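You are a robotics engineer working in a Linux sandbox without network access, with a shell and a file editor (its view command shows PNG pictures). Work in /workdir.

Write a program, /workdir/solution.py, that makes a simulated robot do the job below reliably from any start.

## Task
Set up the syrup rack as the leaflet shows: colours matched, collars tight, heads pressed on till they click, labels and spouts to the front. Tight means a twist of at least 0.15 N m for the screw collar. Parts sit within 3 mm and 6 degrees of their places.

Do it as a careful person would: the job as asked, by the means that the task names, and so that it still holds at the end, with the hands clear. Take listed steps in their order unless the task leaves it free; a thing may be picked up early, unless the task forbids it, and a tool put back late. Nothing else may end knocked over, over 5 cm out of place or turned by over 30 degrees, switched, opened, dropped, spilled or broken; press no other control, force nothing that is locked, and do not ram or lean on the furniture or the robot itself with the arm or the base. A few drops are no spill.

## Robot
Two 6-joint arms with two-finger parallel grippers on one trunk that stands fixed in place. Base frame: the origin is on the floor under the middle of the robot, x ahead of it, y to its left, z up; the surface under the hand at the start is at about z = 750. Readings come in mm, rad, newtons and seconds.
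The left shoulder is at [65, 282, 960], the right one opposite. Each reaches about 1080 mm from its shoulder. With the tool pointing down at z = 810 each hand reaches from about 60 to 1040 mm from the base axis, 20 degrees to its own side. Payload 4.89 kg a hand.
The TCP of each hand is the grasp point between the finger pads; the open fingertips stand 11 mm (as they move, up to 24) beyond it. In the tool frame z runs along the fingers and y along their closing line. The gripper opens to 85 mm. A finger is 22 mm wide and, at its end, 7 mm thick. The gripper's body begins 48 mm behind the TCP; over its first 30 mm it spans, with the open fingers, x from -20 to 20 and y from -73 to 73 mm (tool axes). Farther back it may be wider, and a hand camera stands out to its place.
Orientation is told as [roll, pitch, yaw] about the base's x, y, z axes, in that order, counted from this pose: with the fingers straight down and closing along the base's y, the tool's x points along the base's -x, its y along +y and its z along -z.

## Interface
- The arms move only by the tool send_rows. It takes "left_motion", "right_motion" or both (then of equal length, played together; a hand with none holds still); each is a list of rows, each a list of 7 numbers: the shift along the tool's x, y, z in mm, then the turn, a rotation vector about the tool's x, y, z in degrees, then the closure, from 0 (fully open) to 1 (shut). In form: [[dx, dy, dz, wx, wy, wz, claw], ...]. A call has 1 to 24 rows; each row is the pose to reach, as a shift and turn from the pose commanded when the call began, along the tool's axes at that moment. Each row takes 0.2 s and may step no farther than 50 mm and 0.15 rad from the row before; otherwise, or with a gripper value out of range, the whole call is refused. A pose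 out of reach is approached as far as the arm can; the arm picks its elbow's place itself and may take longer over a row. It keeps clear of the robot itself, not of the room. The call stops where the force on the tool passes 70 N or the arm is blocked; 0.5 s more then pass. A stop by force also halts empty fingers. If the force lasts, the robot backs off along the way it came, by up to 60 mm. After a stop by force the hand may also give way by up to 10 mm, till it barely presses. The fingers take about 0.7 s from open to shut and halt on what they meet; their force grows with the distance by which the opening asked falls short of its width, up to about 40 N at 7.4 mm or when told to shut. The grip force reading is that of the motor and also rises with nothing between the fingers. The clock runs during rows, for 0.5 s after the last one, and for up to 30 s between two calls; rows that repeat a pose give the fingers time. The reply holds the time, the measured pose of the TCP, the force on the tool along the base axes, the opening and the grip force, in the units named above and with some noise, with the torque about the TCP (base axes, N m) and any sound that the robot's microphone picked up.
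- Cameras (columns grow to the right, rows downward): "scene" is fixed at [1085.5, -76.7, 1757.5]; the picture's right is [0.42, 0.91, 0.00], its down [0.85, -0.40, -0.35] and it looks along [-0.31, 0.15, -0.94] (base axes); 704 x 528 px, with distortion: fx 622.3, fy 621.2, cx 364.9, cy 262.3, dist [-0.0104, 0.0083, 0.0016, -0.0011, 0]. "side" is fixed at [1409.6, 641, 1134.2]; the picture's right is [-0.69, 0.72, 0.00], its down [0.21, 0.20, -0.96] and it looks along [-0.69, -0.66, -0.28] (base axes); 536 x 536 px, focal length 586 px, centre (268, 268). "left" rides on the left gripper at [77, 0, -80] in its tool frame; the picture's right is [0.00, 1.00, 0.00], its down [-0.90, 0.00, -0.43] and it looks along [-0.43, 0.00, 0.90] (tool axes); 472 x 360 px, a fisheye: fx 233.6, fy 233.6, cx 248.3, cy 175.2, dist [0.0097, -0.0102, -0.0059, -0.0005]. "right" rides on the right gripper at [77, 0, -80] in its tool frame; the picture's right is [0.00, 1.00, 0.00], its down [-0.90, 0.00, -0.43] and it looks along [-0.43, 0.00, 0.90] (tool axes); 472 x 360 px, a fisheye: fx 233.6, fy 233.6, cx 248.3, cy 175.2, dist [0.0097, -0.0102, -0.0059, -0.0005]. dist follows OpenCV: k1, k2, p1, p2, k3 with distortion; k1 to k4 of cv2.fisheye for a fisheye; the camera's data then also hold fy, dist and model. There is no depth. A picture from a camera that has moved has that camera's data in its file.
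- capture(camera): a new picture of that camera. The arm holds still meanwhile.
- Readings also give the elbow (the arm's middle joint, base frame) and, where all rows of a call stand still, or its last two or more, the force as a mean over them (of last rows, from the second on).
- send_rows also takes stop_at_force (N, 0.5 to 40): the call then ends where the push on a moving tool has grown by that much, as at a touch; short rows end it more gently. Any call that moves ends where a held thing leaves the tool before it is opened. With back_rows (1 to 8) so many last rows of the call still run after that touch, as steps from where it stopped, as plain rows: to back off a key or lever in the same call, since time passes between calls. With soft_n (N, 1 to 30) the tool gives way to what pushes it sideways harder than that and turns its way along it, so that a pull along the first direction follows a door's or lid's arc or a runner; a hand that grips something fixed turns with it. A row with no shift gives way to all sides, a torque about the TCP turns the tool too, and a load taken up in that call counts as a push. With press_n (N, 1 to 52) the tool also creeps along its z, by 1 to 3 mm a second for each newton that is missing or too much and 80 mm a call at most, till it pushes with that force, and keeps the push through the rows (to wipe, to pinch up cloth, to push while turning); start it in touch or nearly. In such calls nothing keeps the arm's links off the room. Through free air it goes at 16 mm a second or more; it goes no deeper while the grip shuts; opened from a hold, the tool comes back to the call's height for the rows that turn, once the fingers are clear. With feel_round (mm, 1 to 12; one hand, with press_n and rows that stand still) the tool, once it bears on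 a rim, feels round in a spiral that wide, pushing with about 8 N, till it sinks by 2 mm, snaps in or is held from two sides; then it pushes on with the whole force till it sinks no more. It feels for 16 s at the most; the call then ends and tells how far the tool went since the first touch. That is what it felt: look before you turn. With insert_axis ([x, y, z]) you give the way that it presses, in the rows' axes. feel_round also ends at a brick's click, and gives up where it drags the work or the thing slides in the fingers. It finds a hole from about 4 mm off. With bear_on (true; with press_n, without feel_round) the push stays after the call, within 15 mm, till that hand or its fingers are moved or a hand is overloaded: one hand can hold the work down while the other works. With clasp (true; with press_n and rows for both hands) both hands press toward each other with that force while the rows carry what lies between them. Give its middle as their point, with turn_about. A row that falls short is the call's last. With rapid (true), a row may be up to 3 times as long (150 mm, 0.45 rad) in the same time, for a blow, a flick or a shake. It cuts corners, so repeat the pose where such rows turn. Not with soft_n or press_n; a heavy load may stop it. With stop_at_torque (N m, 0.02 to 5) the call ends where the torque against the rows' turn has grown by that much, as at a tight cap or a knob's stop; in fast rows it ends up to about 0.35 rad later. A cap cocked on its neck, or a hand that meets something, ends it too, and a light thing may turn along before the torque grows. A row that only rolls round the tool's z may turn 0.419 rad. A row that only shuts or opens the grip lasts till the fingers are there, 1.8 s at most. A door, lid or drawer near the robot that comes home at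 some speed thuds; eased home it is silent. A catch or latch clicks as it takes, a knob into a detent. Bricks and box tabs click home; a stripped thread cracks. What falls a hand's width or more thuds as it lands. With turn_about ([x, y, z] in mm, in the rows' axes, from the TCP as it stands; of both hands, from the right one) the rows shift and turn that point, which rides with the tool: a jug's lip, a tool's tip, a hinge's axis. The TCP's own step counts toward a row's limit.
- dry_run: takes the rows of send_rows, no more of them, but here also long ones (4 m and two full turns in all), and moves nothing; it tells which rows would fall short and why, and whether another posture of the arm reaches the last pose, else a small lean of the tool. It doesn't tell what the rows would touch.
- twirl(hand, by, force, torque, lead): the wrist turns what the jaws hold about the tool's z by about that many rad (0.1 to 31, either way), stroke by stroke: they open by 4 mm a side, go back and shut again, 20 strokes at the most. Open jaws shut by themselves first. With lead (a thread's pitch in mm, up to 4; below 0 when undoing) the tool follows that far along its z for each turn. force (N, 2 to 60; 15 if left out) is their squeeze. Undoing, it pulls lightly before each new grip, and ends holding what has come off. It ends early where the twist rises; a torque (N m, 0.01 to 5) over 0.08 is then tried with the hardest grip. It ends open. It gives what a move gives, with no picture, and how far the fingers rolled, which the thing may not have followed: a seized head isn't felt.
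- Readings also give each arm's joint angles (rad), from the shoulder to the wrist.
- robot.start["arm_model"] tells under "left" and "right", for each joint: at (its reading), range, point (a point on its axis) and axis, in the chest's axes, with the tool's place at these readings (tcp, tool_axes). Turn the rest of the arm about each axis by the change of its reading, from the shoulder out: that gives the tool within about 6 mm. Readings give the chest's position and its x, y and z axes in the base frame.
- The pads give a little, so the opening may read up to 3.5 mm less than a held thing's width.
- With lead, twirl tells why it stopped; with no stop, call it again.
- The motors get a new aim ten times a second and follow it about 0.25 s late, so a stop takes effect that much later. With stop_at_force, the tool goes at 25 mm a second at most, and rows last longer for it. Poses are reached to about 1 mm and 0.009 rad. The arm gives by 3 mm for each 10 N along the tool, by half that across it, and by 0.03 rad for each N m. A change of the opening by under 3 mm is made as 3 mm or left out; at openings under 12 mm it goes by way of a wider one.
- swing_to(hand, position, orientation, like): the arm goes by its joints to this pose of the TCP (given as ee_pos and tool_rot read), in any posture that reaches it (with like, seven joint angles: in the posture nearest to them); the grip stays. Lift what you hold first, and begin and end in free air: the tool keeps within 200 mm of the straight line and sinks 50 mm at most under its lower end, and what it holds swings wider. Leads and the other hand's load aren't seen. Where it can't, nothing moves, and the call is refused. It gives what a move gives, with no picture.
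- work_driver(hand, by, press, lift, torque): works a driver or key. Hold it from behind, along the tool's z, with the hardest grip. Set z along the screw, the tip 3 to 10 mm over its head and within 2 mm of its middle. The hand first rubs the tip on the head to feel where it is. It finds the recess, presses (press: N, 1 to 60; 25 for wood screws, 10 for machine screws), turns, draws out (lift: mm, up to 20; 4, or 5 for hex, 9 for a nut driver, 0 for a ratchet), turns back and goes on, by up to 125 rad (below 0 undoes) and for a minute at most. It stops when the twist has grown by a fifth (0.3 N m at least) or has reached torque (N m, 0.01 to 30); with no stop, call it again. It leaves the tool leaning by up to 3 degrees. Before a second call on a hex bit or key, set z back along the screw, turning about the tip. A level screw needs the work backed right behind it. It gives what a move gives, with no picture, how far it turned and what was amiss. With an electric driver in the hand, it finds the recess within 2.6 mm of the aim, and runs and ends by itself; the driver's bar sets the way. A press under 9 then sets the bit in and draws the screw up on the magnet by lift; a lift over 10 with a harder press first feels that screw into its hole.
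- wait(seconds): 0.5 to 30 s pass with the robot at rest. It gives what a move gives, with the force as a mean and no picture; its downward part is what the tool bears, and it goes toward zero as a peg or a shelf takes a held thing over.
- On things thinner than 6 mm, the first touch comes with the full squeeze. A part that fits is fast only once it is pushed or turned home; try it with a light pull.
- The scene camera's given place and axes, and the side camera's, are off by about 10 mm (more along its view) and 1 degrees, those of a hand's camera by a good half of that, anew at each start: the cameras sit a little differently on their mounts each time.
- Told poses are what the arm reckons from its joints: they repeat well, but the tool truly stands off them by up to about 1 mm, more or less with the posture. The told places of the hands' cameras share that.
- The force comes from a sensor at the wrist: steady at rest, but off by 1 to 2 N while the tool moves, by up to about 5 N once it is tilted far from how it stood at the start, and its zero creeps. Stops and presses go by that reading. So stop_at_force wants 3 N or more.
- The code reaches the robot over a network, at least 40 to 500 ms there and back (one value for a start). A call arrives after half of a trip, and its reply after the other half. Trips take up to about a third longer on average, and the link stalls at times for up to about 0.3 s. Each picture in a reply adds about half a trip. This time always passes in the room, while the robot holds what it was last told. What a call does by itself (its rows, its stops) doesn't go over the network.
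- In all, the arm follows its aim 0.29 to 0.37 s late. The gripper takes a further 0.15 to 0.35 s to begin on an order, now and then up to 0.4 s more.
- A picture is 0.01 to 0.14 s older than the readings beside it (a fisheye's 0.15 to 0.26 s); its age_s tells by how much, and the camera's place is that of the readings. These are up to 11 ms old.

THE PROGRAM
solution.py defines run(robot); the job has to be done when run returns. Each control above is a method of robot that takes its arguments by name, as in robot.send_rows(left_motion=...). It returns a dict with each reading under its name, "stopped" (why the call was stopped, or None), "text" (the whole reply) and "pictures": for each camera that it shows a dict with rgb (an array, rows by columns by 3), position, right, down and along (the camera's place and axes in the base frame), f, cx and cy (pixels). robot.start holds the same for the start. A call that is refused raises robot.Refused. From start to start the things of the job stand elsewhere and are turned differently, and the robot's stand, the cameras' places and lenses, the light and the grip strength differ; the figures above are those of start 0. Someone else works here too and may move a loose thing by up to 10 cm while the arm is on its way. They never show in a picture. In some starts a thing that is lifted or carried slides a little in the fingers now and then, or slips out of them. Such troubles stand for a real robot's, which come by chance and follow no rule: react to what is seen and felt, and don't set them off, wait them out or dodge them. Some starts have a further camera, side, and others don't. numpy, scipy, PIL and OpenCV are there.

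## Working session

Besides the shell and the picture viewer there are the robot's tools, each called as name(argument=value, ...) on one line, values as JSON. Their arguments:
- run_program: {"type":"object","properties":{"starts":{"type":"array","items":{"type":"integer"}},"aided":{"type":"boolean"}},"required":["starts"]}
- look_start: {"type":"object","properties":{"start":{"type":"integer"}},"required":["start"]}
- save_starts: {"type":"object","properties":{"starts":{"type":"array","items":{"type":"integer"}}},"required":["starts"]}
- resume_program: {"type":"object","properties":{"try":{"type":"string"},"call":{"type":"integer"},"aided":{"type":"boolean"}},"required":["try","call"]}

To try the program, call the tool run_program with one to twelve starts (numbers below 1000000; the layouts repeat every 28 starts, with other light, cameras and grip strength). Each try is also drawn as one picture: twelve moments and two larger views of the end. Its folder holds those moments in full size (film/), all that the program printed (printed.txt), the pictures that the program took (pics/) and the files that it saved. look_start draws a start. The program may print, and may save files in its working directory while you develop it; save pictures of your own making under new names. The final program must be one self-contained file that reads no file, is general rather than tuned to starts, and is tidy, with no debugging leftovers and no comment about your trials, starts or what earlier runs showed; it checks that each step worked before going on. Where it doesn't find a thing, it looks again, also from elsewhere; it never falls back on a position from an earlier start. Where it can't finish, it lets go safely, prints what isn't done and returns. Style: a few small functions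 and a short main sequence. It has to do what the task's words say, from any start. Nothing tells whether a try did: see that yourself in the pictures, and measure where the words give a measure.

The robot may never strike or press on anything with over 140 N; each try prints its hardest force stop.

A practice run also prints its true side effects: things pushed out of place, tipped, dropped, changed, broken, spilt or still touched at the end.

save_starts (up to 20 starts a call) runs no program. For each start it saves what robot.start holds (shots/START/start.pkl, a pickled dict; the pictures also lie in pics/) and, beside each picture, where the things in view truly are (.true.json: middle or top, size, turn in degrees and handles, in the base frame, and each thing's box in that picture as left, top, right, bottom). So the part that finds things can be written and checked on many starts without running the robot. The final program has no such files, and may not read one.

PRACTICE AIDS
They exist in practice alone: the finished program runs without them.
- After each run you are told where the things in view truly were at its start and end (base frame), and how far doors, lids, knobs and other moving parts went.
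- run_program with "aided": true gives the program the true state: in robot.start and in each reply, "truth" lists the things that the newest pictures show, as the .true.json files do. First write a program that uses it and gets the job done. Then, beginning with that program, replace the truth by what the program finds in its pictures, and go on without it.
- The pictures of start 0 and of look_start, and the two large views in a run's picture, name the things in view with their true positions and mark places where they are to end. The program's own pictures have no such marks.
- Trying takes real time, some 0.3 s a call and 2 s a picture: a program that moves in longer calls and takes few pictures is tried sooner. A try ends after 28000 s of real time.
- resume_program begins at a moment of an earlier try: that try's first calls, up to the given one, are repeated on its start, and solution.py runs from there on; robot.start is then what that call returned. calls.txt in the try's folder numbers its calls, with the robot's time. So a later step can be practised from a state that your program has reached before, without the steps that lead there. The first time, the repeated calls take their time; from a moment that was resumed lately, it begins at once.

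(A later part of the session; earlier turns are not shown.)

run_program(starts=[113,114,116,117,118,120,121,125,128,129,130,136], aided=true)

```text
start 113: the program ran to its end; ended at 4712 s after 1678 calls; force stops 5, the hardest at 105 N; side effects: syrup collar is still touched; syrup flask caramel is still touched; picture: runs/018_start113/film.png
truly, at the start (base frame, mm): syrup rack middle [711.0, -7.0, 768.0], turned -96.0 degrees; vanilla flask middle [833.0, -225.0, 825.0], turned 63.0 degrees; cream pump middle [645.0, 260.0, 840.0], turned 90.0 degrees; caramel flask middle [610.0, -302.0, 825.0], turned 121.0 degrees; orange pump middle [645.0, 332.0, 840.0], turned 90.0 degrees; mint flask middle [721.0, -214.0, 825.0], turned -95.0 degrees; green pump middle [645.0, 188.0, 840.0], turned 90.0 degrees; screw collar middle [815.0, 188.0, 766.0], turned 90.0 degrees; cream pump head middle [744.0, 332.0, 768.0], turned 90.0 degrees; screw collar middle [815.0, 260.0, 766.0], turned 90.0 degrees; orange pump head middle [756.0, 185.0, 768.0], turned 7.0 degrees; screw collar middle [806.0, 320.0, 766.0], turned -72.0 degrees; green pump head middle [744.0, 260.0, 768.0], turned 90.0 degrees; leaflet middle [440.0, 0.0, 883.0], turned 90.0 degrees; coffee cup middle [473.0, 287.0, 784.0], turned -175.0 degrees; wide draining board middle [730.0, 260.0, 814.0], turned 90.0 degrees
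truly, at the end (base frame, mm): syrup rack middle [711.0, -7.0, 768.0], turned -96.0 degrees; vanilla flask middle [718.0, 65.0, 827.0], turned -96.0 degrees; cream pump middle [718.0, 65.0, 858.0], turned 28.0 degrees; caramel flask middle [715.0, -9.0, 829.0], turned -96.0 degrees; orange pump middle [572.0, 230.0, 889.0], turned -53.0 degrees; mint flask middle [704.0, -78.0, 827.0], turned -94.0 degrees; green pump middle [590.0, 228.0, 886.0], turned 121.0 degrees; screw collar middle [701.0, -43.0, 886.0], turned 105.0 degrees; cream pump head middle [769.0, 430.0, 759.0], turned 42.0 degrees; screw collar middle [749.0, 298.0, 766.0], turned 109.0 degrees; orange pump head middle [754.0, 148.0, 760.0], turned 19.0 degrees; screw collar middle [642.0, -156.0, 760.0], turned 18.0 degrees; green pump head middle [687.0, 299.0, 765.0], turned 136.0 degrees; narrow draining board middle [721.0, -261.0, 753.0], turned 95.0 degrees; leaflet middle [399.0, -11.0, 883.0], turned 98.0 degrees; wide draining board middle [668.0, 264.0, 814.0], turned 111.0 degrees
141 the orange pump slipped out of the fingers
174 the orange flask is not where it was
239 the orange flask is not where it was
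303 the orange flask is not where it was
367 the orange flask is not where it was
431 the orange flask is not where it was
495 the orange flask is not where it was
559 the orange flask is not where it was
623 the orange flask is not where it was
802 the orange pump has to be taken anew
819 the green pump has to be taken anew
953 the green pump has to be taken anew
1009 the green head slipped out of the fingers
1011 the orange head is not where it was
1015 the cream head has shifted
1027 the cream head slipped out of the fingers
1027 no hand has a free grip on the green pump
1095 the green pump is nowhere to be seen
1163 the green pump is nowhere to be seen
1230 the green pump is nowhere to be seen
1230 Not done: the orange set, from its pump on.
1230 Not done: the green set, from its pump on.
1235 the collar is not where it was
1261 the collar has to be taken anew
1346 the fingers did not get the collar
1417 the fingers did not get the collar
1467 the fingers did not get the collar
1517 the fingers did not get the collar
1566 the fingers did not get the collar
1646 the collar is not where it was
1676 the left hand was stopped on its way
1677 the left hand was stopped on its way
1678 Not done: the rack is unfinished, because the left hand was stopped on its way.

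start 114: the program ran to its end; ended at 2151 s after 741 calls; force stops 0; side effects: none; picture: runs/018_start114/film.png
truly, at the start (base frame, mm): syrup rack middle [725.0, 120.0, 768.0], turned -151.0 degrees; vanilla flask middle [718.0, -178.0, 825.0], turned 66.0 degrees; cream pump middle [645.0, 360.0, 840.0], turned 90.0 degrees; caramel flask middle [596.0, -136.0, 825.0], turned 58.0 degrees; orange pump middle [645.0, 432.0, 840.0], turned 90.0 degrees; mint flask middle [721.0, -88.0, 825.0], turned -16.0 degrees; green pump middle [645.0, 288.0, 840.0], turned 90.0 degrees; screw collar middle [815.0, 288.0, 766.0], turned 90.0 degrees; cream pump head middle [744.0, 432.0, 768.0], turned 90.0 degrees; screw collar middle [815.0, 360.0, 766.0], turned 90.0 degrees; orange pump head middle [744.0, 288.0, 768.0], turned 90.0 degrees; screw collar middle [815.0, 432.0, 766.0], turned 90.0 degrees; green pump head middle [741.0, 366.0, 768.0], turned -147.0 degrees; coffee cup middle [468.0, 383.0, 784.0], turned 177.0 degrees; leaflet middle [440.0, 100.0, 883.0], turned 90.0 degrees; wide draining board middle [730.0, 360.0, 814.0], turned 90.0 degrees
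truly, at the end (base frame, mm): syrup rack middle [675.0, 97.0, 768.0], turned -151.0 degrees; vanilla flask middle [739.0, 131.0, 827.0], turned -150.0 degrees; cream pump middle [738.0, 131.0, 858.0], turned -48.0 degrees; caramel flask middle [676.0, 97.0, 827.0], turned -151.0 degrees; orange pump middle [675.0, 97.0, 858.0], turned -61.0 degrees; mint flask middle [613.0, 62.0, 827.0], turned -151.0 degrees; green pump middle [613.0, 62.0, 858.0], turned -62.0 degrees; screw collar middle [613.0, 62.0, 892.0], turned 93.0 degrees; cream pump head middle [732.0, 143.0, 939.0], turned -152.0 degrees; screw collar middle [676.0, 97.0, 892.0], turned 111.0 degrees; orange pump head middle [657.0, 276.0, 768.0], turned 112.0 degrees; screw collar middle [739.0, 131.0, 892.0], turned 140.0 degrees; green pump head middle [606.0, 74.0, 939.0], turned -151.0 degrees; coffee cup middle [468.0, 383.0, 784.0], turned 177.0 degrees; saucer middle [486.0, 570.0, 761.0], turned -68.0 degrees; cloth napkin middle [285.0, 429.0, 752.0], its own corners [[236.0, 490.0, 751.0], [230.0, 476.0, 753.0], [235.0, 478.0, 753.0], [236.0, 483.0, 755.0]], 28% lying open
290 the cream head slipped out of the fingers
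309 the fingers did not get the cream head
326 the fingers did not get the cream head
343 the fingers did not get the cream head
360 the fingers did not get the cream head
377 the fingers did not get the cream head
394 the fingers did not get the cream head
422 the cream head has to be taken anew
491 the orange head slipped out of the fingers
526 the green head slipped out of the fingers
526 no hand has a free grip on the orange head
538 no hand has a free grip on the orange head
549 no hand has a free grip on the orange head
561 no hand has a free grip on the orange head
572 no hand has a free grip on the orange head
583 no hand has a free grip on the orange head
594 no hand has a free grip on the orange head
605 no hand has a free grip on the orange head
626 the fingers did not get the green head
647 the fingers did not get the green head
672 the green head has to be taken anew
700 the green head has to be taken anew
739 Not done: the orange set, from its head on.

start 116: the program ran to its end; ended at 2649 s after 905 calls; force stops 0; side effects: none; picture: runs/018_start116/film.png
truly, at the start (base frame, mm): syrup rack middle [692.0, -108.0, 768.0], turned -37.0 degrees; vanilla flask middle [745.0, -285.0, 825.0], turned -178.0 degrees; cream pump middle [645.0, 160.0, 840.0], turned 90.0 degrees; caramel flask middle [642.0, -283.0, 825.0], turned 25.0 degrees; orange pump middle [645.0, 232.0, 840.0], turned 90.0 degrees; mint flask middle [703.0, -366.0, 825.0], turned 64.0 degrees; green pump middle [645.0, 88.0, 840.0], turned 90.0 degrees; screw collar middle [815.0, 88.0, 766.0], turned 90.0 degrees; cream pump head middle [744.0, 232.0, 768.0], turned 90.0 degrees; screw collar middle [815.0, 160.0, 766.0], turned 90.0 degrees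; orange pump head middle [741.0, 108.0, 768.0], turned -115.0 degrees; screw collar middle [820.0, 243.0, 766.0], turned -149.0 degrees; green pump head middle [744.0, 160.0, 768.0], turned 90.0 degrees; narrow draining board middle [687.0, -313.0, 753.0], turned 90.0 degrees; leaflet middle [440.0, -100.0, 883.0], turned 90.0 degrees; wide draining board middle [730.0, 160.0, 814.0], turned 90.0 degrees
truly, at the end (base frame, mm): syrup rack middle [675.0, -61.0, 768.0], turned -19.0 degrees; vanilla flask middle [608.0, -39.0, 827.0], turned -19.0 degrees; cream pump middle [608.0, -39.0, 858.0], turned 72.0 degrees; caramel flask middle [675.0, -61.0, 827.0], turned -19.0 degrees; orange pump middle [675.0, -62.0, 858.0], turned 56.0 degrees; mint flask middle [744.0, -85.0, 827.0], turned -19.0 degrees; green pump middle [743.0, -85.0, 858.0], turned 66.0 degrees; screw collar middle [744.0, -85.0, 892.0], turned -152.0 degrees; cream pump head middle [604.0, -52.0, 939.0], turned -18.0 degrees; screw collar middle [675.0, -61.0, 892.0], turned -114.0 degrees; orange pump head middle [670.0, -75.0, 939.0], turned -20.0 degrees; screw collar middle [608.0, -39.0, 892.0], turned 14.0 degrees; green pump head middle [739.0, -98.0, 939.0], turned -19.0 degrees; wooden tray middle [402.0, -530.0, 757.0], turned 91.0 degrees; saucer middle [445.0, 363.0, 761.0], turned -93.0 degrees
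166 the right hand fell short of its aim
189 the collar slipped out of the fingers
232 the collar slipped out of the fingers
324 the cream head slipped out of the fingers
569 the cream head did not stay on its stem
609 the cream head has to be taken anew
711 the fingers did not get the cream head
737 the cream head has to be taken anew
792 the orange head slipped out of the fingers
831 the orange head has to be taken anew
882 the right hand was stopped on its way

start 117: the program ran to its end; ended at 1632 s after 562 calls; force stops 0; side effects: none; picture: runs/018_start117/film.png
truly, at the start (base frame, mm): syrup rack middle [710.0, -82.0, 768.0], turned -134.0 degrees; vanilla flask middle [848.0, -245.0, 825.0], turned 168.0 degrees; cream pump middle [645.0, 210.0, 840.0], turned 90.0 degrees; caramel flask middle [629.0, -342.0, 825.0], turned -99.0 degrees; orange pump middle [645.0, 282.0, 840.0], turned 90.0 degrees; mint flask middle [728.0, -276.0, 825.0], turned -17.0 degrees; green pump middle [645.0, 138.0, 840.0], turned 90.0 degrees; screw collar middle [815.0, 138.0, 766.0], turned 90.0 degrees; cream pump head middle [744.0, 282.0, 768.0], turned 90.0 degrees; screw collar middle [832.0, 209.0, 766.0], turned 12.0 degrees; orange pump head middle [744.0, 138.0, 768.0], turned 90.0 degrees; screw collar middle [815.0, 282.0, 766.0], turned 90.0 degrees; green pump head middle [718.0, 221.0, 768.0], turned 52.0 degrees; narrow draining board middle [720.0, -290.0, 753.0], turned 90.0 degrees; leaflet middle [455.0, -72.0, 883.0], turned 88.0 degrees; coffee cup middle [389.0, 236.0, 784.0], turned -176.0 degrees
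truly, at the end (base frame, mm): syrup rack middle [710.0, -82.0, 768.0], turned -134.0 degrees; vanilla flask middle [759.0, -31.0, 827.0], turned -134.0 degrees; cream pump middle [760.0, -31.0, 858.0], turned 9.0 degrees; caramel flask middle [711.0, -82.0, 827.0], turned -133.0 degrees; orange pump middle [710.0, -82.0, 858.0], turned 19.0 degrees; mint flask middle [661.0, -134.0, 827.0], turned -133.0 degrees; green pump middle [660.0, -134.0, 858.0], turned -36.0 degrees; screw collar middle [661.0, -134.0, 892.0], turned 123.0 degrees; cream pump head middle [671.0, 296.0, 765.0], turned -132.0 degrees; screw collar middle [759.0, -31.0, 892.0], turned 35.0 degrees; orange pump head middle [701.0, -73.0, 939.0], turned -134.0 degrees; screw collar middle [711.0, -82.0, 892.0], turned 121.0 degrees; green pump head middle [650.0, -124.0, 939.0], turned -135.0 degrees; saucer middle [415.0, 428.0, 761.0], turned -83.0 degrees; wooden tray middle [381.0, -471.0, 757.0], turned 93.0 degrees; coffee cup middle [389.0, 236.0, 784.0], turned -176.0 degrees
171 the collar slipped out of the fingers
276 the cream head slipped out of the fingers
298 the green head slipped out of the fingers
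313 the orange head slipped out of the fingers
313 no hand has a free grip on the cream head
325 no hand has a free grip on the cream head
336 no hand has a free grip on the cream head
347 no hand has a free grip on the cream head
359 no hand has a free grip on the cream head
370 no hand has a free grip on the cream head
381 no hand has a free grip on the cream head
406 the orange head has to be taken anew
505 the green head has to be taken anew
560 Not done: the cream set, from its head on.

start 118: the program ran to its end; ended at 1761 s after 610 calls; force stops 0; side effects: none; picture: runs/018_start118/film.png
truly, at the start (base frame, mm): syrup rack middle [707.0, -122.0, 768.0], turned -130.0 degrees; vanilla flask middle [857.0, -376.0, 825.0], turned -78.0 degrees; cream pump middle [645.0, 160.0, 840.0], turned 90.0 degrees; caramel flask middle [626.0, -394.0, 825.0], turned 81.0 degrees; orange pump middle [645.0, 232.0, 840.0], turned 90.0 degrees; mint flask middle [731.0, -377.0, 825.0], turned 101.0 degrees; green pump middle [645.0, 88.0, 840.0], turned 90.0 degrees; screw collar middle [815.0, 88.0, 766.0], turned 90.0 degrees; cream pump head middle [744.0, 232.0, 768.0], turned 90.0 degrees; screw collar middle [815.0, 160.0, 766.0], turned 90.0 degrees; orange pump head middle [744.0, 88.0, 768.0], turned 90.0 degrees; screw collar middle [815.0, 232.0, 766.0], turned 90.0 degrees; green pump head middle [744.0, 160.0, 768.0], turned 90.0 degrees; leaflet middle [451.0, -113.0, 883.0], turned 87.0 degrees; coffee cup middle [427.0, 188.0, 784.0], turned 175.0 degrees; wide draining board middle [730.0, 160.0, 814.0], turned 90.0 degrees
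truly, at the end (base frame, mm): syrup rack middle [707.0, -122.0, 768.0], turned -130.0 degrees; vanilla flask middle [754.0, -67.0, 827.0], turned -129.0 degrees; cream pump middle [753.0, -68.0, 858.0], turned -46.0 degrees; caramel flask middle [707.0, -123.0, 827.0], turned -130.0 degrees; orange pump middle [706.0, -123.0, 858.0], turned -61.0 degrees; mint flask middle [661.0, -177.0, 827.0], turned -129.0 degrees; green pump middle [660.0, -177.0, 858.0], turned -45.0 degrees; screw collar middle [661.0, -177.0, 892.0], turned 99.0 degrees; cream pump head middle [743.0, -59.0, 939.0], turned -130.0 degrees; screw collar middle [707.0, -123.0, 892.0], turned 131.0 degrees; orange pump head middle [696.0, -115.0, 939.0], turned -131.0 degrees; screw collar middle [754.0, -67.0, 892.0], turned 129.0 degrees; green pump head middle [650.0, -169.0, 939.0], turned -130.0 degrees; wooden tray middle [429.0, -512.0, 757.0], turned 86.0 degrees; saucer middle [410.0, 368.0, 761.0], turned -97.0 degrees
110 the green flask slipped out of the fingers
262 the collar slipped out of the fingers
312 the cream head slipped out of the fingers
336 the cream head has to be taken anew
390 the orange head slipped out of the fingers
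415 the right hand was stopped on its way
422 no hand has a free grip on the orange head
433 no hand has a free grip on the orange head
444 no hand has a free grip on the orange head
455 no hand has a free grip on the orange head
484 the orange head has to be taken anew
511 the orange head has to be taken anew

start 120: the program ran to its end; ended at 2429 s after 868 calls; force stops 0; side effects: none; picture: runs/018_start120/film.png
truly, at the start (base frame, mm): syrup rack middle [713.0, 136.0, 768.0], turned -171.0 degrees; vanilla flask middle [782.0, -199.0, 825.0], turned -51.0 degrees; cream pump middle [645.0, 360.0, 840.0], turned 90.0 degrees; caramel flask middle [771.0, -106.0, 825.0], turned -105.0 degrees; orange pump middle [645.0, 432.0, 840.0], turned 90.0 degrees; mint flask middle [586.0, -182.0, 825.0], turned -89.0 degrees; green pump middle [645.0, 288.0, 840.0], turned 90.0 degrees; screw collar middle [815.0, 288.0, 766.0], turned 90.0 degrees; cream pump head middle [744.0, 454.0, 768.0], turned -107.0 degrees; screw collar middle [815.0, 360.0, 766.0], turned 90.0 degrees; orange pump head middle [744.0, 288.0, 768.0], turned 90.0 degrees; screw collar middle [815.0, 432.0, 766.0], turned 90.0 degrees; green pump head middle [744.0, 360.0, 768.0], turned 90.0 degrees; saucer middle [498.0, 549.0, 761.0], turned -92.0 degrees; wide draining board middle [730.0, 360.0, 814.0], turned 90.0 degrees; coffee cup middle [389.0, 382.0, 784.0], turned 179.0 degrees
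truly, at the end (base frame, mm): syrup rack middle [674.0, 114.0, 768.0], turned -171.0 degrees; vanilla flask middle [745.0, 124.0, 827.0], turned -171.0 degrees; cream pump middle [745.0, 124.0, 858.0], turned -81.0 degrees; caramel flask middle [674.0, 114.0, 827.0], turned -171.0 degrees; orange pump middle [674.0, 114.0, 858.0], turned -88.0 degrees; mint flask middle [603.0, 102.0, 827.0], turned -171.0 degrees; green pump middle [604.0, 102.0, 858.0], turned -90.0 degrees; screw collar middle [603.0, 102.0, 892.0], turned 76.0 degrees; cream pump head middle [743.0, 137.0, 939.0], turned -171.0 degrees; screw collar middle [745.0, 124.0, 892.0], turned 80.0 degrees; orange pump head middle [672.0, 128.0, 939.0], turned -170.0 degrees; screw collar middle [674.0, 114.0, 892.0], turned 118.0 degrees; green pump head middle [602.0, 115.0, 939.0], turned -171.0 degrees; coffee cup middle [389.0, 382.0, 784.0], turned 179.0 degrees; saucer middle [500.0, 550.0, 761.0], turned -92.0 degrees; cloth napkin middle [285.0, 429.0, 752.0], its own corners [[236.0, 490.0, 751.0], [230.0, 476.0, 753.0], [235.0, 478.0, 753.0], [236.0, 483.0, 755.0]], 28% lying open
66 the cream flask slipped out of the fingers
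191 the collar slipped out of the fingers
295 the collar slipped out of the fingers
371 the cream head slipped out of the fingers
411 the cream head has to be taken anew
438 the cream head has to be taken anew
491 the orange head slipped out of the fingers
516 the orange head has to be taken anew
544 the orange head has to be taken anew
609 the green head slipped out of the fingers
773 the green head does not go into its place
801 the green head has to be taken anew
828 the green head has to be taken anew

start 121: the program ran to its end; ended at 1910 s after 747 calls; force stops 0; side effects: none; picture: runs/018_start121/film.png
truly, at the start (base frame, mm): syrup rack middle [699.0, 42.0, 768.0], turned -115.0 degrees; vanilla flask middle [779.0, -213.0, 825.0], turned 56.0 degrees; cream pump middle [645.0, 310.0, 840.0], turned 90.0 degrees; caramel flask middle [633.0, -239.0, 825.0], turned 65.0 degrees; orange pump middle [645.0, 382.0, 840.0], turned 90.0 degrees; mint flask middle [720.0, -133.0, 825.0], turned -157.0 degrees; green pump middle [645.0, 238.0, 840.0], turned 90.0 degrees; screw collar middle [824.0, 252.0, 766.0], turned -18.0 degrees; cream pump head middle [744.0, 382.0, 768.0], turned 90.0 degrees; screw collar middle [815.0, 310.0, 766.0], turned 90.0 degrees; orange pump head middle [744.0, 238.0, 768.0], turned 90.0 degrees; screw collar middle [815.0, 382.0, 766.0], turned 90.0 degrees; green pump head middle [744.0, 310.0, 768.0], turned 90.0 degrees; leaflet middle [440.0, 50.0, 883.0], turned 90.0 degrees; coffee cup middle [413.0, 334.0, 784.0], turned -175.0 degrees; narrow draining board middle [711.0, -183.0, 753.0], turned 99.0 degrees
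truly, at the end (base frame, mm): syrup rack middle [699.0, 42.0, 768.0], turned -115.0 degrees; vanilla flask middle [729.0, 108.0, 827.0], turned -114.0 degrees; cream pump middle [729.0, 108.0, 858.0], turned -20.0 degrees; caramel flask middle [700.0, 43.0, 827.0], turned -114.0 degrees; orange pump middle [700.0, 43.0, 858.0], turned 13.0 degrees; mint flask middle [670.0, -22.0, 827.0], turned -114.0 degrees; green pump middle [670.0, -22.0, 858.0], turned 12.0 degrees; screw collar middle [670.0, -22.0, 892.0], turned 34.0 degrees; cream pump head middle [716.0, 113.0, 939.0], turned -112.0 degrees; screw collar middle [700.0, 43.0, 892.0], turned 134.0 degrees; orange pump head middle [688.0, 49.0, 939.0], turned -115.0 degrees; screw collar middle [729.0, 108.0, 892.0], turned 123.0 degrees; green pump head middle [658.0, -16.0, 939.0], turned -117.0 degrees; saucer middle [406.0, 512.0, 761.0], turned -81.0 degrees; coffee cup middle [413.0, 334.0, 784.0], turned -175.0 degrees; wooden tray middle [402.0, -332.0, 757.0], turned 89.0 degrees
62 the cream flask slipped out of the fingers
213 the collar slipped out of the fingers
232 the collar slipped out of the fingers
387 the cream head slipped out of the fingers
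417 the fingers did not get the cream head
444 the cream head has to be taken anew
472 the cream head has to be taken anew
526 the orange head slipped out of the fingers
551 the orange head has to be taken anew
573 the fingers did not get the orange head
599 the orange head has to be taken anew
653 the green head slipped out of the fingers
681 the green head has to be taken anew
709 the green head has to be taken anew

start 125: the program ran to its end; ended at 1833 s after 663 calls; force stops 0; side effects: none; picture: runs/018_start125/film.png
truly, at the start (base frame, mm): syrup rack middle [746.0, 8.0, 768.0], turned 163.0 degrees; vanilla flask middle [854.0, -238.0, 825.0], turned 76.0 degrees; cream pump middle [645.0, 260.0, 840.0], turned 90.0 degrees; caramel flask middle [622.0, -276.0, 825.0], turned -131.0 degrees; orange pump middle [645.0, 332.0, 840.0], turned 90.0 degrees; mint flask middle [741.0, -278.0, 825.0], turned 29.0 degrees; green pump middle [645.0, 188.0, 840.0], turned 90.0 degrees; screw collar middle [815.0, 188.0, 766.0], turned 90.0 degrees; cream pump head middle [744.0, 332.0, 768.0], turned 90.0 degrees; screw collar middle [815.0, 260.0, 766.0], turned 90.0 degrees; orange pump head middle [744.0, 188.0, 768.0], turned 90.0 degrees; screw collar middle [831.0, 342.0, 766.0], turned 133.0 degrees; green pump head middle [751.0, 271.0, 768.0], turned 138.0 degrees; leaflet middle [462.0, -22.0, 883.0], turned 94.0 degrees; coffee cup middle [394.0, 286.0, 784.0], turned -175.0 degrees; narrow draining board middle [724.0, -229.0, 753.0], turned 90.0 degrees
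truly, at the end (base frame, mm): syrup rack middle [731.0, 25.0, 768.0], turned 163.0 degrees; vanilla flask middle [799.0, 3.0, 827.0], turned 162.0 degrees; cream pump middle [799.0, 3.0, 858.0], turned -89.0 degrees; caramel flask middle [730.0, 26.0, 827.0], turned 162.0 degrees; orange pump middle [731.0, 26.0, 858.0], turned -108.0 degrees; mint flask middle [662.0, 47.0, 827.0], turned 162.0 degrees; green pump middle [662.0, 47.0, 858.0], turned -109.0 degrees; screw collar middle [662.0, 47.0, 892.0], turned 116.0 degrees; cream pump head middle [804.0, 16.0, 939.0], turned 160.0 degrees; screw collar middle [730.0, 26.0, 892.0], turned 51.0 degrees; orange pump head middle [653.0, 222.0, 765.0], turned -156.0 degrees; screw collar middle [799.0, 3.0, 892.0], turned 95.0 degrees; green pump head middle [667.0, 60.0, 939.0], turned 161.0 degrees; saucer middle [423.0, 453.0, 761.0], turned -103.0 degrees; wooden tray middle [435.0, -426.0, 757.0], turned 90.0 degrees; coffee cup middle [394.0, 286.0, 784.0], turned -175.0 degrees
288 the collar slipped out of the fingers
348 the cream head slipped out of the fingers
381 the fingers did not get the cream head
407 the cream head has to be taken anew
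434 the cream head has to be taken anew
487 the orange head slipped out of the fingers
519 the green head slipped out of the fingers
519 no hand has a free grip on the orange head
531 no hand has a free grip on the orange head
542 no hand has a free grip on the orange head
553 no hand has a free grip on the orange head
565 no hand has a free grip on the orange head
576 no hand has a free grip on the orange head
587 no hand has a free grip on the orange head
599 no hand has a free grip on the orange head
626 the green head has to be taken anew
661 Not done: the orange set, from its head on.

start 128: the program ran to its end; ended at 2363 s after 758 calls; force stops 0; side effects: none; picture: runs/018_start128/film.png
truly, at the start (base frame, mm): syrup rack middle [734.0, -29.0, 768.0], turned -141.0 degrees; vanilla flask middle [850.0, -297.0, 825.0], turned 103.0 degrees; cream pump middle [645.0, 260.0, 840.0], turned 90.0 degrees; caramel flask middle [611.0, -297.0, 825.0], turned -151.0 degrees; orange pump middle [645.0, 332.0, 840.0], turned 90.0 degrees; mint flask middle [716.0, -264.0, 825.0], turned 115.0 degrees; green pump middle [645.0, 188.0, 840.0], turned 90.0 degrees; screw collar middle [815.0, 188.0, 766.0], turned 90.0 degrees; cream pump head middle [724.0, 339.0, 768.0], turned 46.0 degrees; screw collar middle [815.0, 260.0, 766.0], turned 90.0 degrees; orange pump head middle [744.0, 188.0, 768.0], turned 90.0 degrees; screw collar middle [805.0, 344.0, 766.0], turned 10.0 degrees; green pump head middle [744.0, 260.0, 768.0], turned 90.0 degrees; narrow draining board middle [717.0, -288.0, 753.0], turned 87.0 degrees; coffee cup middle [416.0, 290.0, 784.0], turned -180.0 degrees; leaflet middle [454.0, -29.0, 883.0], turned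 91.0 degrees
truly, at the end (base frame, mm): syrup rack middle [734.0, -29.0, 768.0], turned -141.0 degrees; vanilla flask middle [790.0, 15.0, 827.0], turned -141.0 degrees; cream pump middle [790.0, 15.0, 858.0], turned 44.0 degrees; caramel flask middle [735.0, -29.0, 827.0], turned -141.0 degrees; orange pump middle [734.0, -28.0, 858.0], turned 14.0 degrees; mint flask middle [677.0, -74.0, 827.0], turned -140.0 degrees; green pump middle [677.0, -74.0, 858.0], turned -71.0 degrees; screw collar middle [677.0, -74.0, 892.0], turned 112.0 degrees; cream pump head middle [727.0, 340.0, 768.0], turned 46.0 degrees; screw collar middle [790.0, 15.0, 892.0], turned 126.0 degrees; orange pump head middle [726.0, -17.0, 939.0], turned -143.0 degrees; screw collar middle [735.0, -29.0, 892.0], turned 41.0 degrees; green pump head middle [657.0, 299.0, 768.0], turned 71.0 degrees; saucer middle [466.0, 474.0, 761.0], turned -102.0 degrees; wooden tray middle [380.0, -422.0, 757.0], turned 94.0 degrees; coffee cup middle [416.0, 290.0, 784.0], turned -180.0 degrees
330 the fingers did not get the cream head
347 the fingers did not get the cream head
364 the fingers did not get the cream head
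382 the fingers did not get the cream head
399 the fingers did not get the cream head
416 the fingers did not get the cream head
433 the fingers did not get the cream head
450 the fingers did not get the cream head
467 the fingers did not get the cream head
484 the fingers did not get the cream head
498 the orange head slipped out of the fingers
519 the fingers did not get the orange head
545 the green head slipped out of the fingers
561 the orange head has to be taken anew
588 the orange head has to be taken anew
654 no hand has a free grip on the green head
665 no hand has a free grip on the green head
677 no hand has a free grip on the green head
688 no hand has a free grip on the green head
699 no hand has a free grip on the green head
710 no hand has a free grip on the green head
722 no hand has a free grip on the green head
733 no hand has a free grip on the green head
744 no hand has a free grip on the green head
756 no hand has a free grip on the green head
756 Not done: the cream set, from its head on.
756 Not done: the green set, from its head on.

start 129: the program ran to its end; ended at 2167 s after 809 calls; force stops 1, the hardest at 70 N; side effects: none; picture: runs/018_start129/film.png
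truly, at the start (base frame, mm): syrup rack middle [778.0, -39.0, 768.0], turned -166.0 degrees; vanilla flask middle [854.0, -260.0, 825.0], turned -142.0 degrees; cream pump middle [695.0, 210.0, 840.0], turned 90.0 degrees; caramel flask middle [686.0, -243.0, 825.0], turned -54.0 degrees; orange pump middle [695.0, 282.0, 840.0], turned 90.0 degrees; mint flask middle [767.0, -237.0, 825.0], turned -1.0 degrees; green pump middle [695.0, 138.0, 840.0], turned 90.0 degrees; screw collar middle [875.0, 136.0, 766.0], turned 127.0 degrees; cream pump head middle [794.0, 282.0, 768.0], turned 90.0 degrees; screw collar middle [865.0, 210.0, 766.0], turned 90.0 degrees; orange pump head middle [794.0, 138.0, 768.0], turned 90.0 degrees; screw collar middle [865.0, 282.0, 766.0], turned 90.0 degrees; green pump head middle [792.0, 198.0, 768.0], turned -46.0 degrees; coffee cup middle [490.0, 237.0, 784.0], turned -174.0 degrees; narrow draining board middle [762.0, -276.0, 753.0], turned 86.0 degrees; wide draining board middle [780.0, 210.0, 814.0], turned 90.0 degrees
truly, at the end (base frame, mm): syrup rack middle [731.0, -13.0, 768.0], turned -166.0 degrees; vanilla flask middle [801.0, 5.0, 827.0], turned -165.0 degrees; cream pump middle [801.0, 5.0, 858.0], turned 110.0 degrees; caramel flask middle [731.0, -13.0, 827.0], turned -164.0 degrees; orange pump middle [731.0, -13.0, 858.0], turned -85.0 degrees; mint flask middle [662.0, -31.0, 827.0], turned -165.0 degrees; green pump middle [661.0, -30.0, 858.0], turned -85.0 degrees; screw collar middle [801.0, 5.0, 892.0], turned 122.0 degrees; cream pump head middle [782.0, 428.0, 762.0], turned 55.0 degrees; screw collar middle [731.0, -13.0, 892.0], turned 83.0 degrees; orange pump head middle [728.0,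 1.0, 939.0], turned -165.0 degrees; screw collar middle [662.0, -31.0, 892.0], turned 81.0 degrees; green pump head middle [658.0, -17.0, 939.0], turned -165.0 degrees; wooden tray middle [458.0, -446.0, 757.0], turned 82.0 degrees; saucer middle [523.0, 417.0, 761.0], turned -96.0 degrees
175 the left hand was stopped on its way
214 the collar slipped out of the fingers
308 the cream head slipped out of the fingers
328 the cream head slipped out of the fingers
346 the fingers did not get the cream head
366 the fingers did not get the cream head
385 the fingers did not get the cream head
406 the fingers did not get the cream head
426 the fingers did not get the cream head
446 the fingers did not get the cream head
466 the fingers did not get the cream head
491 the cream head has to be taken anew
505 the orange head slipped out of the fingers
524 the fingers did not get the orange head
543 the fingers did not get the orange head
567 the orange head has to be taken anew
589 the fingers did not get the orange head
608 the fingers did not get the orange head
634 the orange head has to be taken anew
686 the green head slipped out of the fingers
720 the green head has to be taken anew
742 the fingers did not get the green head
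767 the green head has to be taken anew
807 Not done: the cream set, from its head on.

start 130: the program ran to its end; ended at 2880 s after 1022 calls; force stops 0; side effects: none; picture: runs/018_start130/film.png
truly, at the start (base frame, mm): syrup rack middle [713.0, 69.0, 768.0], turned -178.0 degrees; vanilla flask middle [752.0, -283.0, 825.0], turned 85.0 degrees; cream pump middle [645.0, 260.0, 840.0], turned 90.0 degrees; caramel flask middle [594.0, -263.0, 825.0], turned 66.0 degrees; orange pump middle [645.0, 332.0, 840.0], turned 90.0 degrees; mint flask middle [725.0, -200.0, 825.0], turned 9.0 degrees; green pump middle [645.0, 188.0, 840.0], turned 90.0 degrees; screw collar middle [815.0, 188.0, 766.0], turned 90.0 degrees; cream pump head middle [746.0, 345.0, 768.0], turned -130.0 degrees; screw collar middle [815.0, 260.0, 766.0], turned 90.0 degrees; orange pump head middle [759.0, 193.0, 768.0], turned 145.0 degrees; screw collar middle [811.0, 319.0, 766.0], turned -33.0 degrees; green pump head middle [735.0, 266.0, 768.0], turned -142.0 degrees; leaflet middle [440.0, 0.0, 883.0], turned 90.0 degrees; coffee cup middle [416.0, 288.0, 784.0], turned 175.0 degrees; wide draining board middle [730.0, 260.0, 814.0], turned 90.0 degrees
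truly, at the end (base frame, mm): syrup rack middle [713.0, 69.0, 768.0], turned -178.0 degrees; vanilla flask middle [784.0, 70.0, 827.0], turned -179.0 degrees; cream pump middle [801.0, 193.0, 766.0], turned 26.0 degrees; caramel flask middle [713.0, 69.0, 827.0], turned -178.0 degrees; orange pump middle [714.0, 69.0, 858.0], turned -61.0 degrees; mint flask middle [640.0, 66.0, 827.0], turned -178.0 degrees; green pump middle [640.0, 65.0, 858.0], turned -105.0 degrees; screw collar middle [640.0, 66.0, 892.0], turned 68.0 degrees; cream pump head middle [745.0, 345.0, 768.0], turned -130.0 degrees; screw collar middle [825.0, 253.0, 766.0], turned 92.0 degrees; orange pump head middle [686.0, 123.0, 759.0], turned -118.0 degrees; screw collar middle [713.0, 69.0, 892.0], turned -32.0 degrees; green pump head middle [639.0, 79.0, 939.0], turned -177.0 degrees; saucer middle [460.0, 484.0, 761.0], turned -73.0 degrees; wooden tray middle [372.0, -396.0, 757.0], turned 86.0 degrees; coffee cup middle [416.0, 288.0, 784.0], turned 175.0 degrees
105 the cream pump slipped out of the fingers
159 the cream pump is nowhere to be seen
224 the cream pump is nowhere to be seen
281 the cream pump is nowhere to be seen
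364 the cream pump is nowhere to be seen
422 the cream pump is nowhere to be seen
489 the cream pump is nowhere to be seen
547 the cream pump is nowhere to be seen
624 the cream pump is nowhere to be seen
717 the green head slipped out of the fingers
752 Not done: the cream set, from its pump on.
765 the collar slipped out of the fingers
864 the orange head has shifted
876 the orange head slipped out of the fingers
909 the collar slipped out of the fingers
909 no hand has a free grip on the orange head
918 no hand has a free grip on the orange head
929 no hand has a free grip on the orange head
940 no hand has a free grip on the orange head
951 no hand has a free grip on the orange head
962 no hand has a free grip on the orange head
973 no hand has a free grip on the orange head
1020 Not done: the orange set, from its head on.

start 136: the program ran to its end; ended at 1998 s after 760 calls; force stops 0; side effects: none; picture: runs/018_start136/film.png
truly, at the start (base frame, mm): syrup rack middle [731.0, -18.0, 768.0], turned -166.0 degrees; vanilla flask middle [662.0, -333.0, 825.0], turned 73.0 degrees; cream pump middle [695.0, 210.0, 840.0], turned 90.0 degrees; caramel flask middle [678.0, -228.0, 825.0], turned -143.0 degrees; orange pump middle [695.0, 282.0, 840.0], turned 90.0 degrees; mint flask middle [746.0, -311.0, 825.0], turned 76.0 degrees; green pump middle [695.0, 138.0, 840.0], turned 90.0 degrees; screw collar middle [865.0, 138.0, 766.0], turned 90.0 degrees; cream pump head middle [794.0, 282.0, 768.0], turned 90.0 degrees; screw collar middle [862.0, 195.0, 766.0], turned 171.0 degrees; orange pump head middle [805.0, 140.0, 768.0], turned 111.0 degrees; screw collar middle [865.0, 282.0, 766.0], turned 90.0 degrees; green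 pump head middle [794.0, 213.0, 768.0], turned -101.0 degrees; leaflet middle [490.0, -50.0, 883.0], turned 90.0 degrees; coffee cup middle [489.0, 236.0, 784.0], turned -176.0 degrees; wide draining board middle [780.0, 210.0, 814.0], turned 90.0 degrees
truly, at the end (base frame, mm): syrup rack middle [731.0, -18.0, 768.0], turned -166.0 degrees; vanilla flask middle [802.0, -2.0, 827.0], turned -167.0 degrees; cream pump middle [802.0, -2.0, 858.0], turned 146.0 degrees; caramel flask middle [732.0, -18.0, 827.0], turned -166.0 degrees; orange pump middle [761.0, 196.0, 766.0], turned -5.0 degrees; mint flask middle [661.0, -35.0, 827.0], turned -165.0 degrees; green pump middle [661.0, -36.0, 858.0], turned -96.0 degrees; screw collar middle [661.0, -35.0, 892.0], turned 97.0 degrees; cream pump head middle [799.0, 11.0, 939.0], turned -166.0 degrees; screw collar middle [572.0, 486.0, 760.0], turned 166.0 degrees; orange pump head middle [823.0, 142.0, 766.0], turned 122.0 degrees; screw collar middle [802.0, -2.0, 892.0], turned 71.0 degrees; green pump head middle [658.0, -22.0, 939.0], turned -167.0 degrees; wooden tray middle [465.0, -449.0, 757.0], turned 101.0 degrees; saucer middle [463.0, 421.0, 761.0], turned -74.0 degrees
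119 the cream pump slipped out of the fingers
170 the orange pump slipped out of the fingers
206 the orange head slipped out of the fingers
218 the fingers did not get the green head
234 the orange pump has to be taken anew
250 the orange pump has to be taken anew
253 the cream head is not where it was
272 the orange pump has to be taken anew
281 the fingers did not get the collar
281 no hand has a free grip on the orange pump
291 no hand has a free grip on the orange pump
319 Not done: the orange set, from its pump on.
470 the fingers did not get the cream head
489 the fingers did not get the cream head
512 the fingers did not get the cream head
533 the fingers did not get the cream head
553 the fingers did not get the cream head
578 the cream head slipped out of the fingers
604 the cream head has to be taken anew
631 the cream head has to be taken anew
694 the green head slipped out of the fingers
721 the green head has to be taken anew
```

```bash
cd /workdir && ls && wc -l src/*.py && ls runs | tail -15
```

```text
backups
cache
dev
pics
runs
shots
solution.py
src
start0
view
   68 src/10_geometry.py
   87 src/20_camera.py
  134 src/30_shapes.py
   85 src/35_body.py
   71 src/40_calibration.py
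  177 src/45_finding.py
  127 src/50_scene.py
  148 src/60_hand.py
  160 src/70_looking.py
  132 src/80_handling.py
  145 src/85_moves.py
  274 src/90_job.py
 1608 total
017_start97
017_start98
017_start99
018_start113
018_start114
018_start116
018_start117
018_start118
018_start120
018_start121
018_start125
018_start128
018_start129
018_start130
018_start136
```

```bash
cd /workdir && cat src/80_handling.py
```

```text
# ---------------------------------------------------------------- choosing grips and places

STANDOFF = 75


def grips(rolls, leans, points, backs, cost=0):
    """Poses of the tool in a thing's frame that come at a point of it, each with a cost for hanging back."""
    return [(shift(*point) @ turn(Z, roll) @ turn(Y, lean) @ DOWN @ shift(z=-back), cost + (back - backs[0]) / 8)
            for roll, lean, point, back in itertools.product(rolls, leans, points, backs)]


class Manner:
    """How a thing is taken: the widths between the pads, the opening to come with, the lift that frees it, the grips."""

    def __init__(self, widths, opening, lift, ways):
        self.widths, self.opening, self.lift = widths, opening, lift
        self.grips, self.costs = map(np.array, zip(*ways))


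def head_grips(leans, back):
    """The spout must lie between the fingers, and is best turned away from the camera, where it would hide the stem."""
    return [way for rolls, cost in (((242, 255, 270, 285, 298), 0), ((62, 118), 1), ((75, 90, 105), 3))
            for way in grips(rolls, leans, [3 * Z], [back], cost)]


def both_ways(*leans):
    return [sign * lean for lean in leans for sign in (1, -1)]


LEANS = range(-90, 91, 15)
BY_TOP = {
    "flask": Manner((46, 54), 68, 45, grips(circle(90), LEANS, (32 * Z, 8 * Z), (0, 8, 15))),
    "pump": Manner((12, 20), 40, 135, grips(circle(15), range(-30, 31, 10), [-3 * Z], [22])
                   + grips(circle(15), both_ways(45, 60, 75), [5 * Z], [18], 8)),
    "collar": Manner((31, 39), 54, 35, grips(circle(15), range(-20, 21, 10), [0 * Z], [17])),
    "head": Manner((21, 29), 46, 35, head_grips(range(-30, 31, 10), 19)),
    "rack": Manner((16, 24), 42, 20, grips((90, 270), range(-20, 21, 10), (-35 * X, 35 * X), [20])),
}
ANYHOW = {  # less exact grips, good enough to move a thing that has fallen over or is hemmed in
    "flask": [Manner((46, 68), 78, 45, grips([roll for roll in circle(15) if roll % 90], LEANS, np.outer((32, 8, -20), Z), (0, 8), 12))],
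    "pump": [Manner((12, 20), 40, 40, grips(circle(15), both_ways(45, 65, 85, 105, 125), [-30 * Z], [19]))],
    "collar": [Manner((31, 39), 54, 30, grips(circle(15), both_ways(30, 45, 60, 90, 120), [4 * Z], [18]))],
    "head": [Manner((21, 29), 46, 30, head_grips(both_ways(45, 60), 17)),
             Manner((47, 57), 66, 30, grips(both_ways(13, 167), range(-120, 121, 15), [4 * Z - 14 * Y], [19], 3)),
             Manner((14, 22), 38, 30, grips(circle(15), both_ways(105, 120, 135, 150, 165), [-8 * Z], [21]))],
}


def awkwardness(hand, poses, manner, things, floor=TABLE):
    """For each pose of the tool, a cost for its tilt and for nearness to things and the arm's limits; inf if too near."""
    stations = np.stack([poses @ shift(z=-back) for back in (0, 18, 42, STANDOFF)]
                        + [shift(z=share * manner.lift) @ poses for share in (0.4, 1)], 1)
    joints = backward(hand.side, stations)
    room, gap = joint_room(joints).min(1), np.full(len(poses), -1.0)
    room[np.abs(joints - joints[:, :1]).max((1, 2)) > 1] = -1
    if (room > 0).any():
        gap[room > 0] = hand.clearance(joints[room > 0], manner.opening, things, floor, empty=True).min(1)
    tilt = np.degrees(np.arccos(np.clip(-poses[:, 2, 2], -1, 1)))
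    cost = np.maximum(9 - gap, 0) ** 2 / 6 + np.maximum(0.3 - room, 0) * 15 + tilt / 20 + (tilt / 45) ** 3
    return np.where(gap > 1, cost, np.inf)


def plan(cell, thing, goals, costs, manners):
    """The best hand, manner, grip and goal for bringing the thing to one of the goals; None if there is no way."""
    flask = thing.kind == "flask"
    others, floor, best, least = cell.scene.besides(thing), TABLE + 7 * flask, None, np.inf
    for manner, hand in itertools.product(manners, cell.hands):
        at_start = manner.costs + awkwardness(hand, thing.pose @ manner.grips, manner, others + [thing] * flask, floor)
        usable = [k for k in np.argsort(at_start)[:40] if at_start[k] < least]
        for goal, cost in zip(goals, costs):
            if usable and cost + at_start.min() < least:
                total = cost + at_start[usable] + awkwardness(hand, goal @ manner.grips[usable], manner, others, floor)
                if total.min() < least:
                    best, least = (hand, manner, manner.grips[usable[total.argmin()]], goal), total.min()
    return best


def pocket(scene, colour):
    return scene.rack.pose @ shift(POCKETS[colour], 0, IN_POCKET)


def seat(scene, part, colour):
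    """The part's pose on what stands in that colour's pocket, turned like the rack."""
    below = [thing for thing in scene.stack(colour) if thing is not part]
    height = pocket(scene, colour)[2, 3] + SEATS[part.kind]
    return shift(*below[-1].place[:2], height) @ turn(Z, heading_of(scene.rack.pose))


def attitudes(thing):
    """How the thing may be set aside: upright, or on its side if it has fallen over."""
    leans = (90, -90) if tilt_of(thing.pose) > 135 else (0,) if tilt_of(thing.pose) > 65 else ()
    return [np.eye(4)] + [shift(*-thing.place) @ thing.pose @ turn(Y, lean) for lean in leans]


def free_spots(scene, thing, attitude=np.eye(4)):
    """Poses in which the thing could wait, with their costs: on bare table or the board, an upright pump in its stand."""
    rests = resting(thing.shape, turns(circle(30)) @ attitude)
    board, others = scene.board, scene.besides(thing, scene.board)
    if thing.kind == "pump" and tilt_of(attitude) == 0:
        spots = apply(board.pose, STAND_HOLES)
        spots = spots[np.min([other.gap(spots + 60 * Z) for other in others], 0) > 10]
        return [shift(*spot) @ rest for spot in spots for rest in rests], np.zeros(len(spots) * len(rests))
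    spots = GROUND[::5, ::5].reshape(-1, 3)
    spots = spots[scene.room_at(spots) >= 48]
    if thing.kind in SMALL and board.pose is not None:
        spots = np.r_[spots, apply(board.pose, grid(range(20, 96, 25), range(-75, 76, 25), [0]))]
    gaps = np.min([other.gap(spots + 10 * Z) for other in others] + [other.gap(spots + 120 * Z) for other in scene.besides(thing)], 0)
    spots, gaps, chosen = spots[gaps > 55], gaps[gaps > 55], {}
    for mirror in SIDES.values():
        costs = (np.maximum(130 - gaps, 0) / 15 + length(spots - scene.rack.place) / 200
                 + np.maximum(length((spots - ARM_BASE * mirror)[:, :2]) - 740, 0) / 20)
        chosen.update({k: min(costs[k], chosen.get(k, np.inf)) for k in np.argsort(costs)[:30:5]})
    return [shift(*spots[k]) @ rest for k in chosen for rest in rests], np.repeat(list(chosen.values()), len(rests))


def easiest(hand, goals, costs):
    """The goal to which the hand can best bring its load; None if there is none."""
    if len(goals):
        total = costs + awkwardness(hand, np.array(goals) @ inv(hand.hold), hand.manner, hand.scene.besides(hand.load))
        return goals[total.argmin()] if np.isfinite(total.min()) else None


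def from_above(cell, pose, manner, things):
    """The hand that best reaches that place with its fingers straight down, and the tool's pose for it."""
    poses = pose @ np.array(turns(circle(15))) @ DOWN
    costs = np.array([awkwardness(hand, poses, manner, things) + length(hand.pose[:3, 3] - pose[:3, 3]) / 50
                      - poses[:, :3, 0] @ hand.pose[:3, 0] for hand in cell.hands])
    if np.isinf(costs.min()):
        raise Trouble("no hand reaches the flask from above")
    which, k = np.unravel_index(costs.argmin(), costs.shape)
    return cell.hands[which], poses[k]
```

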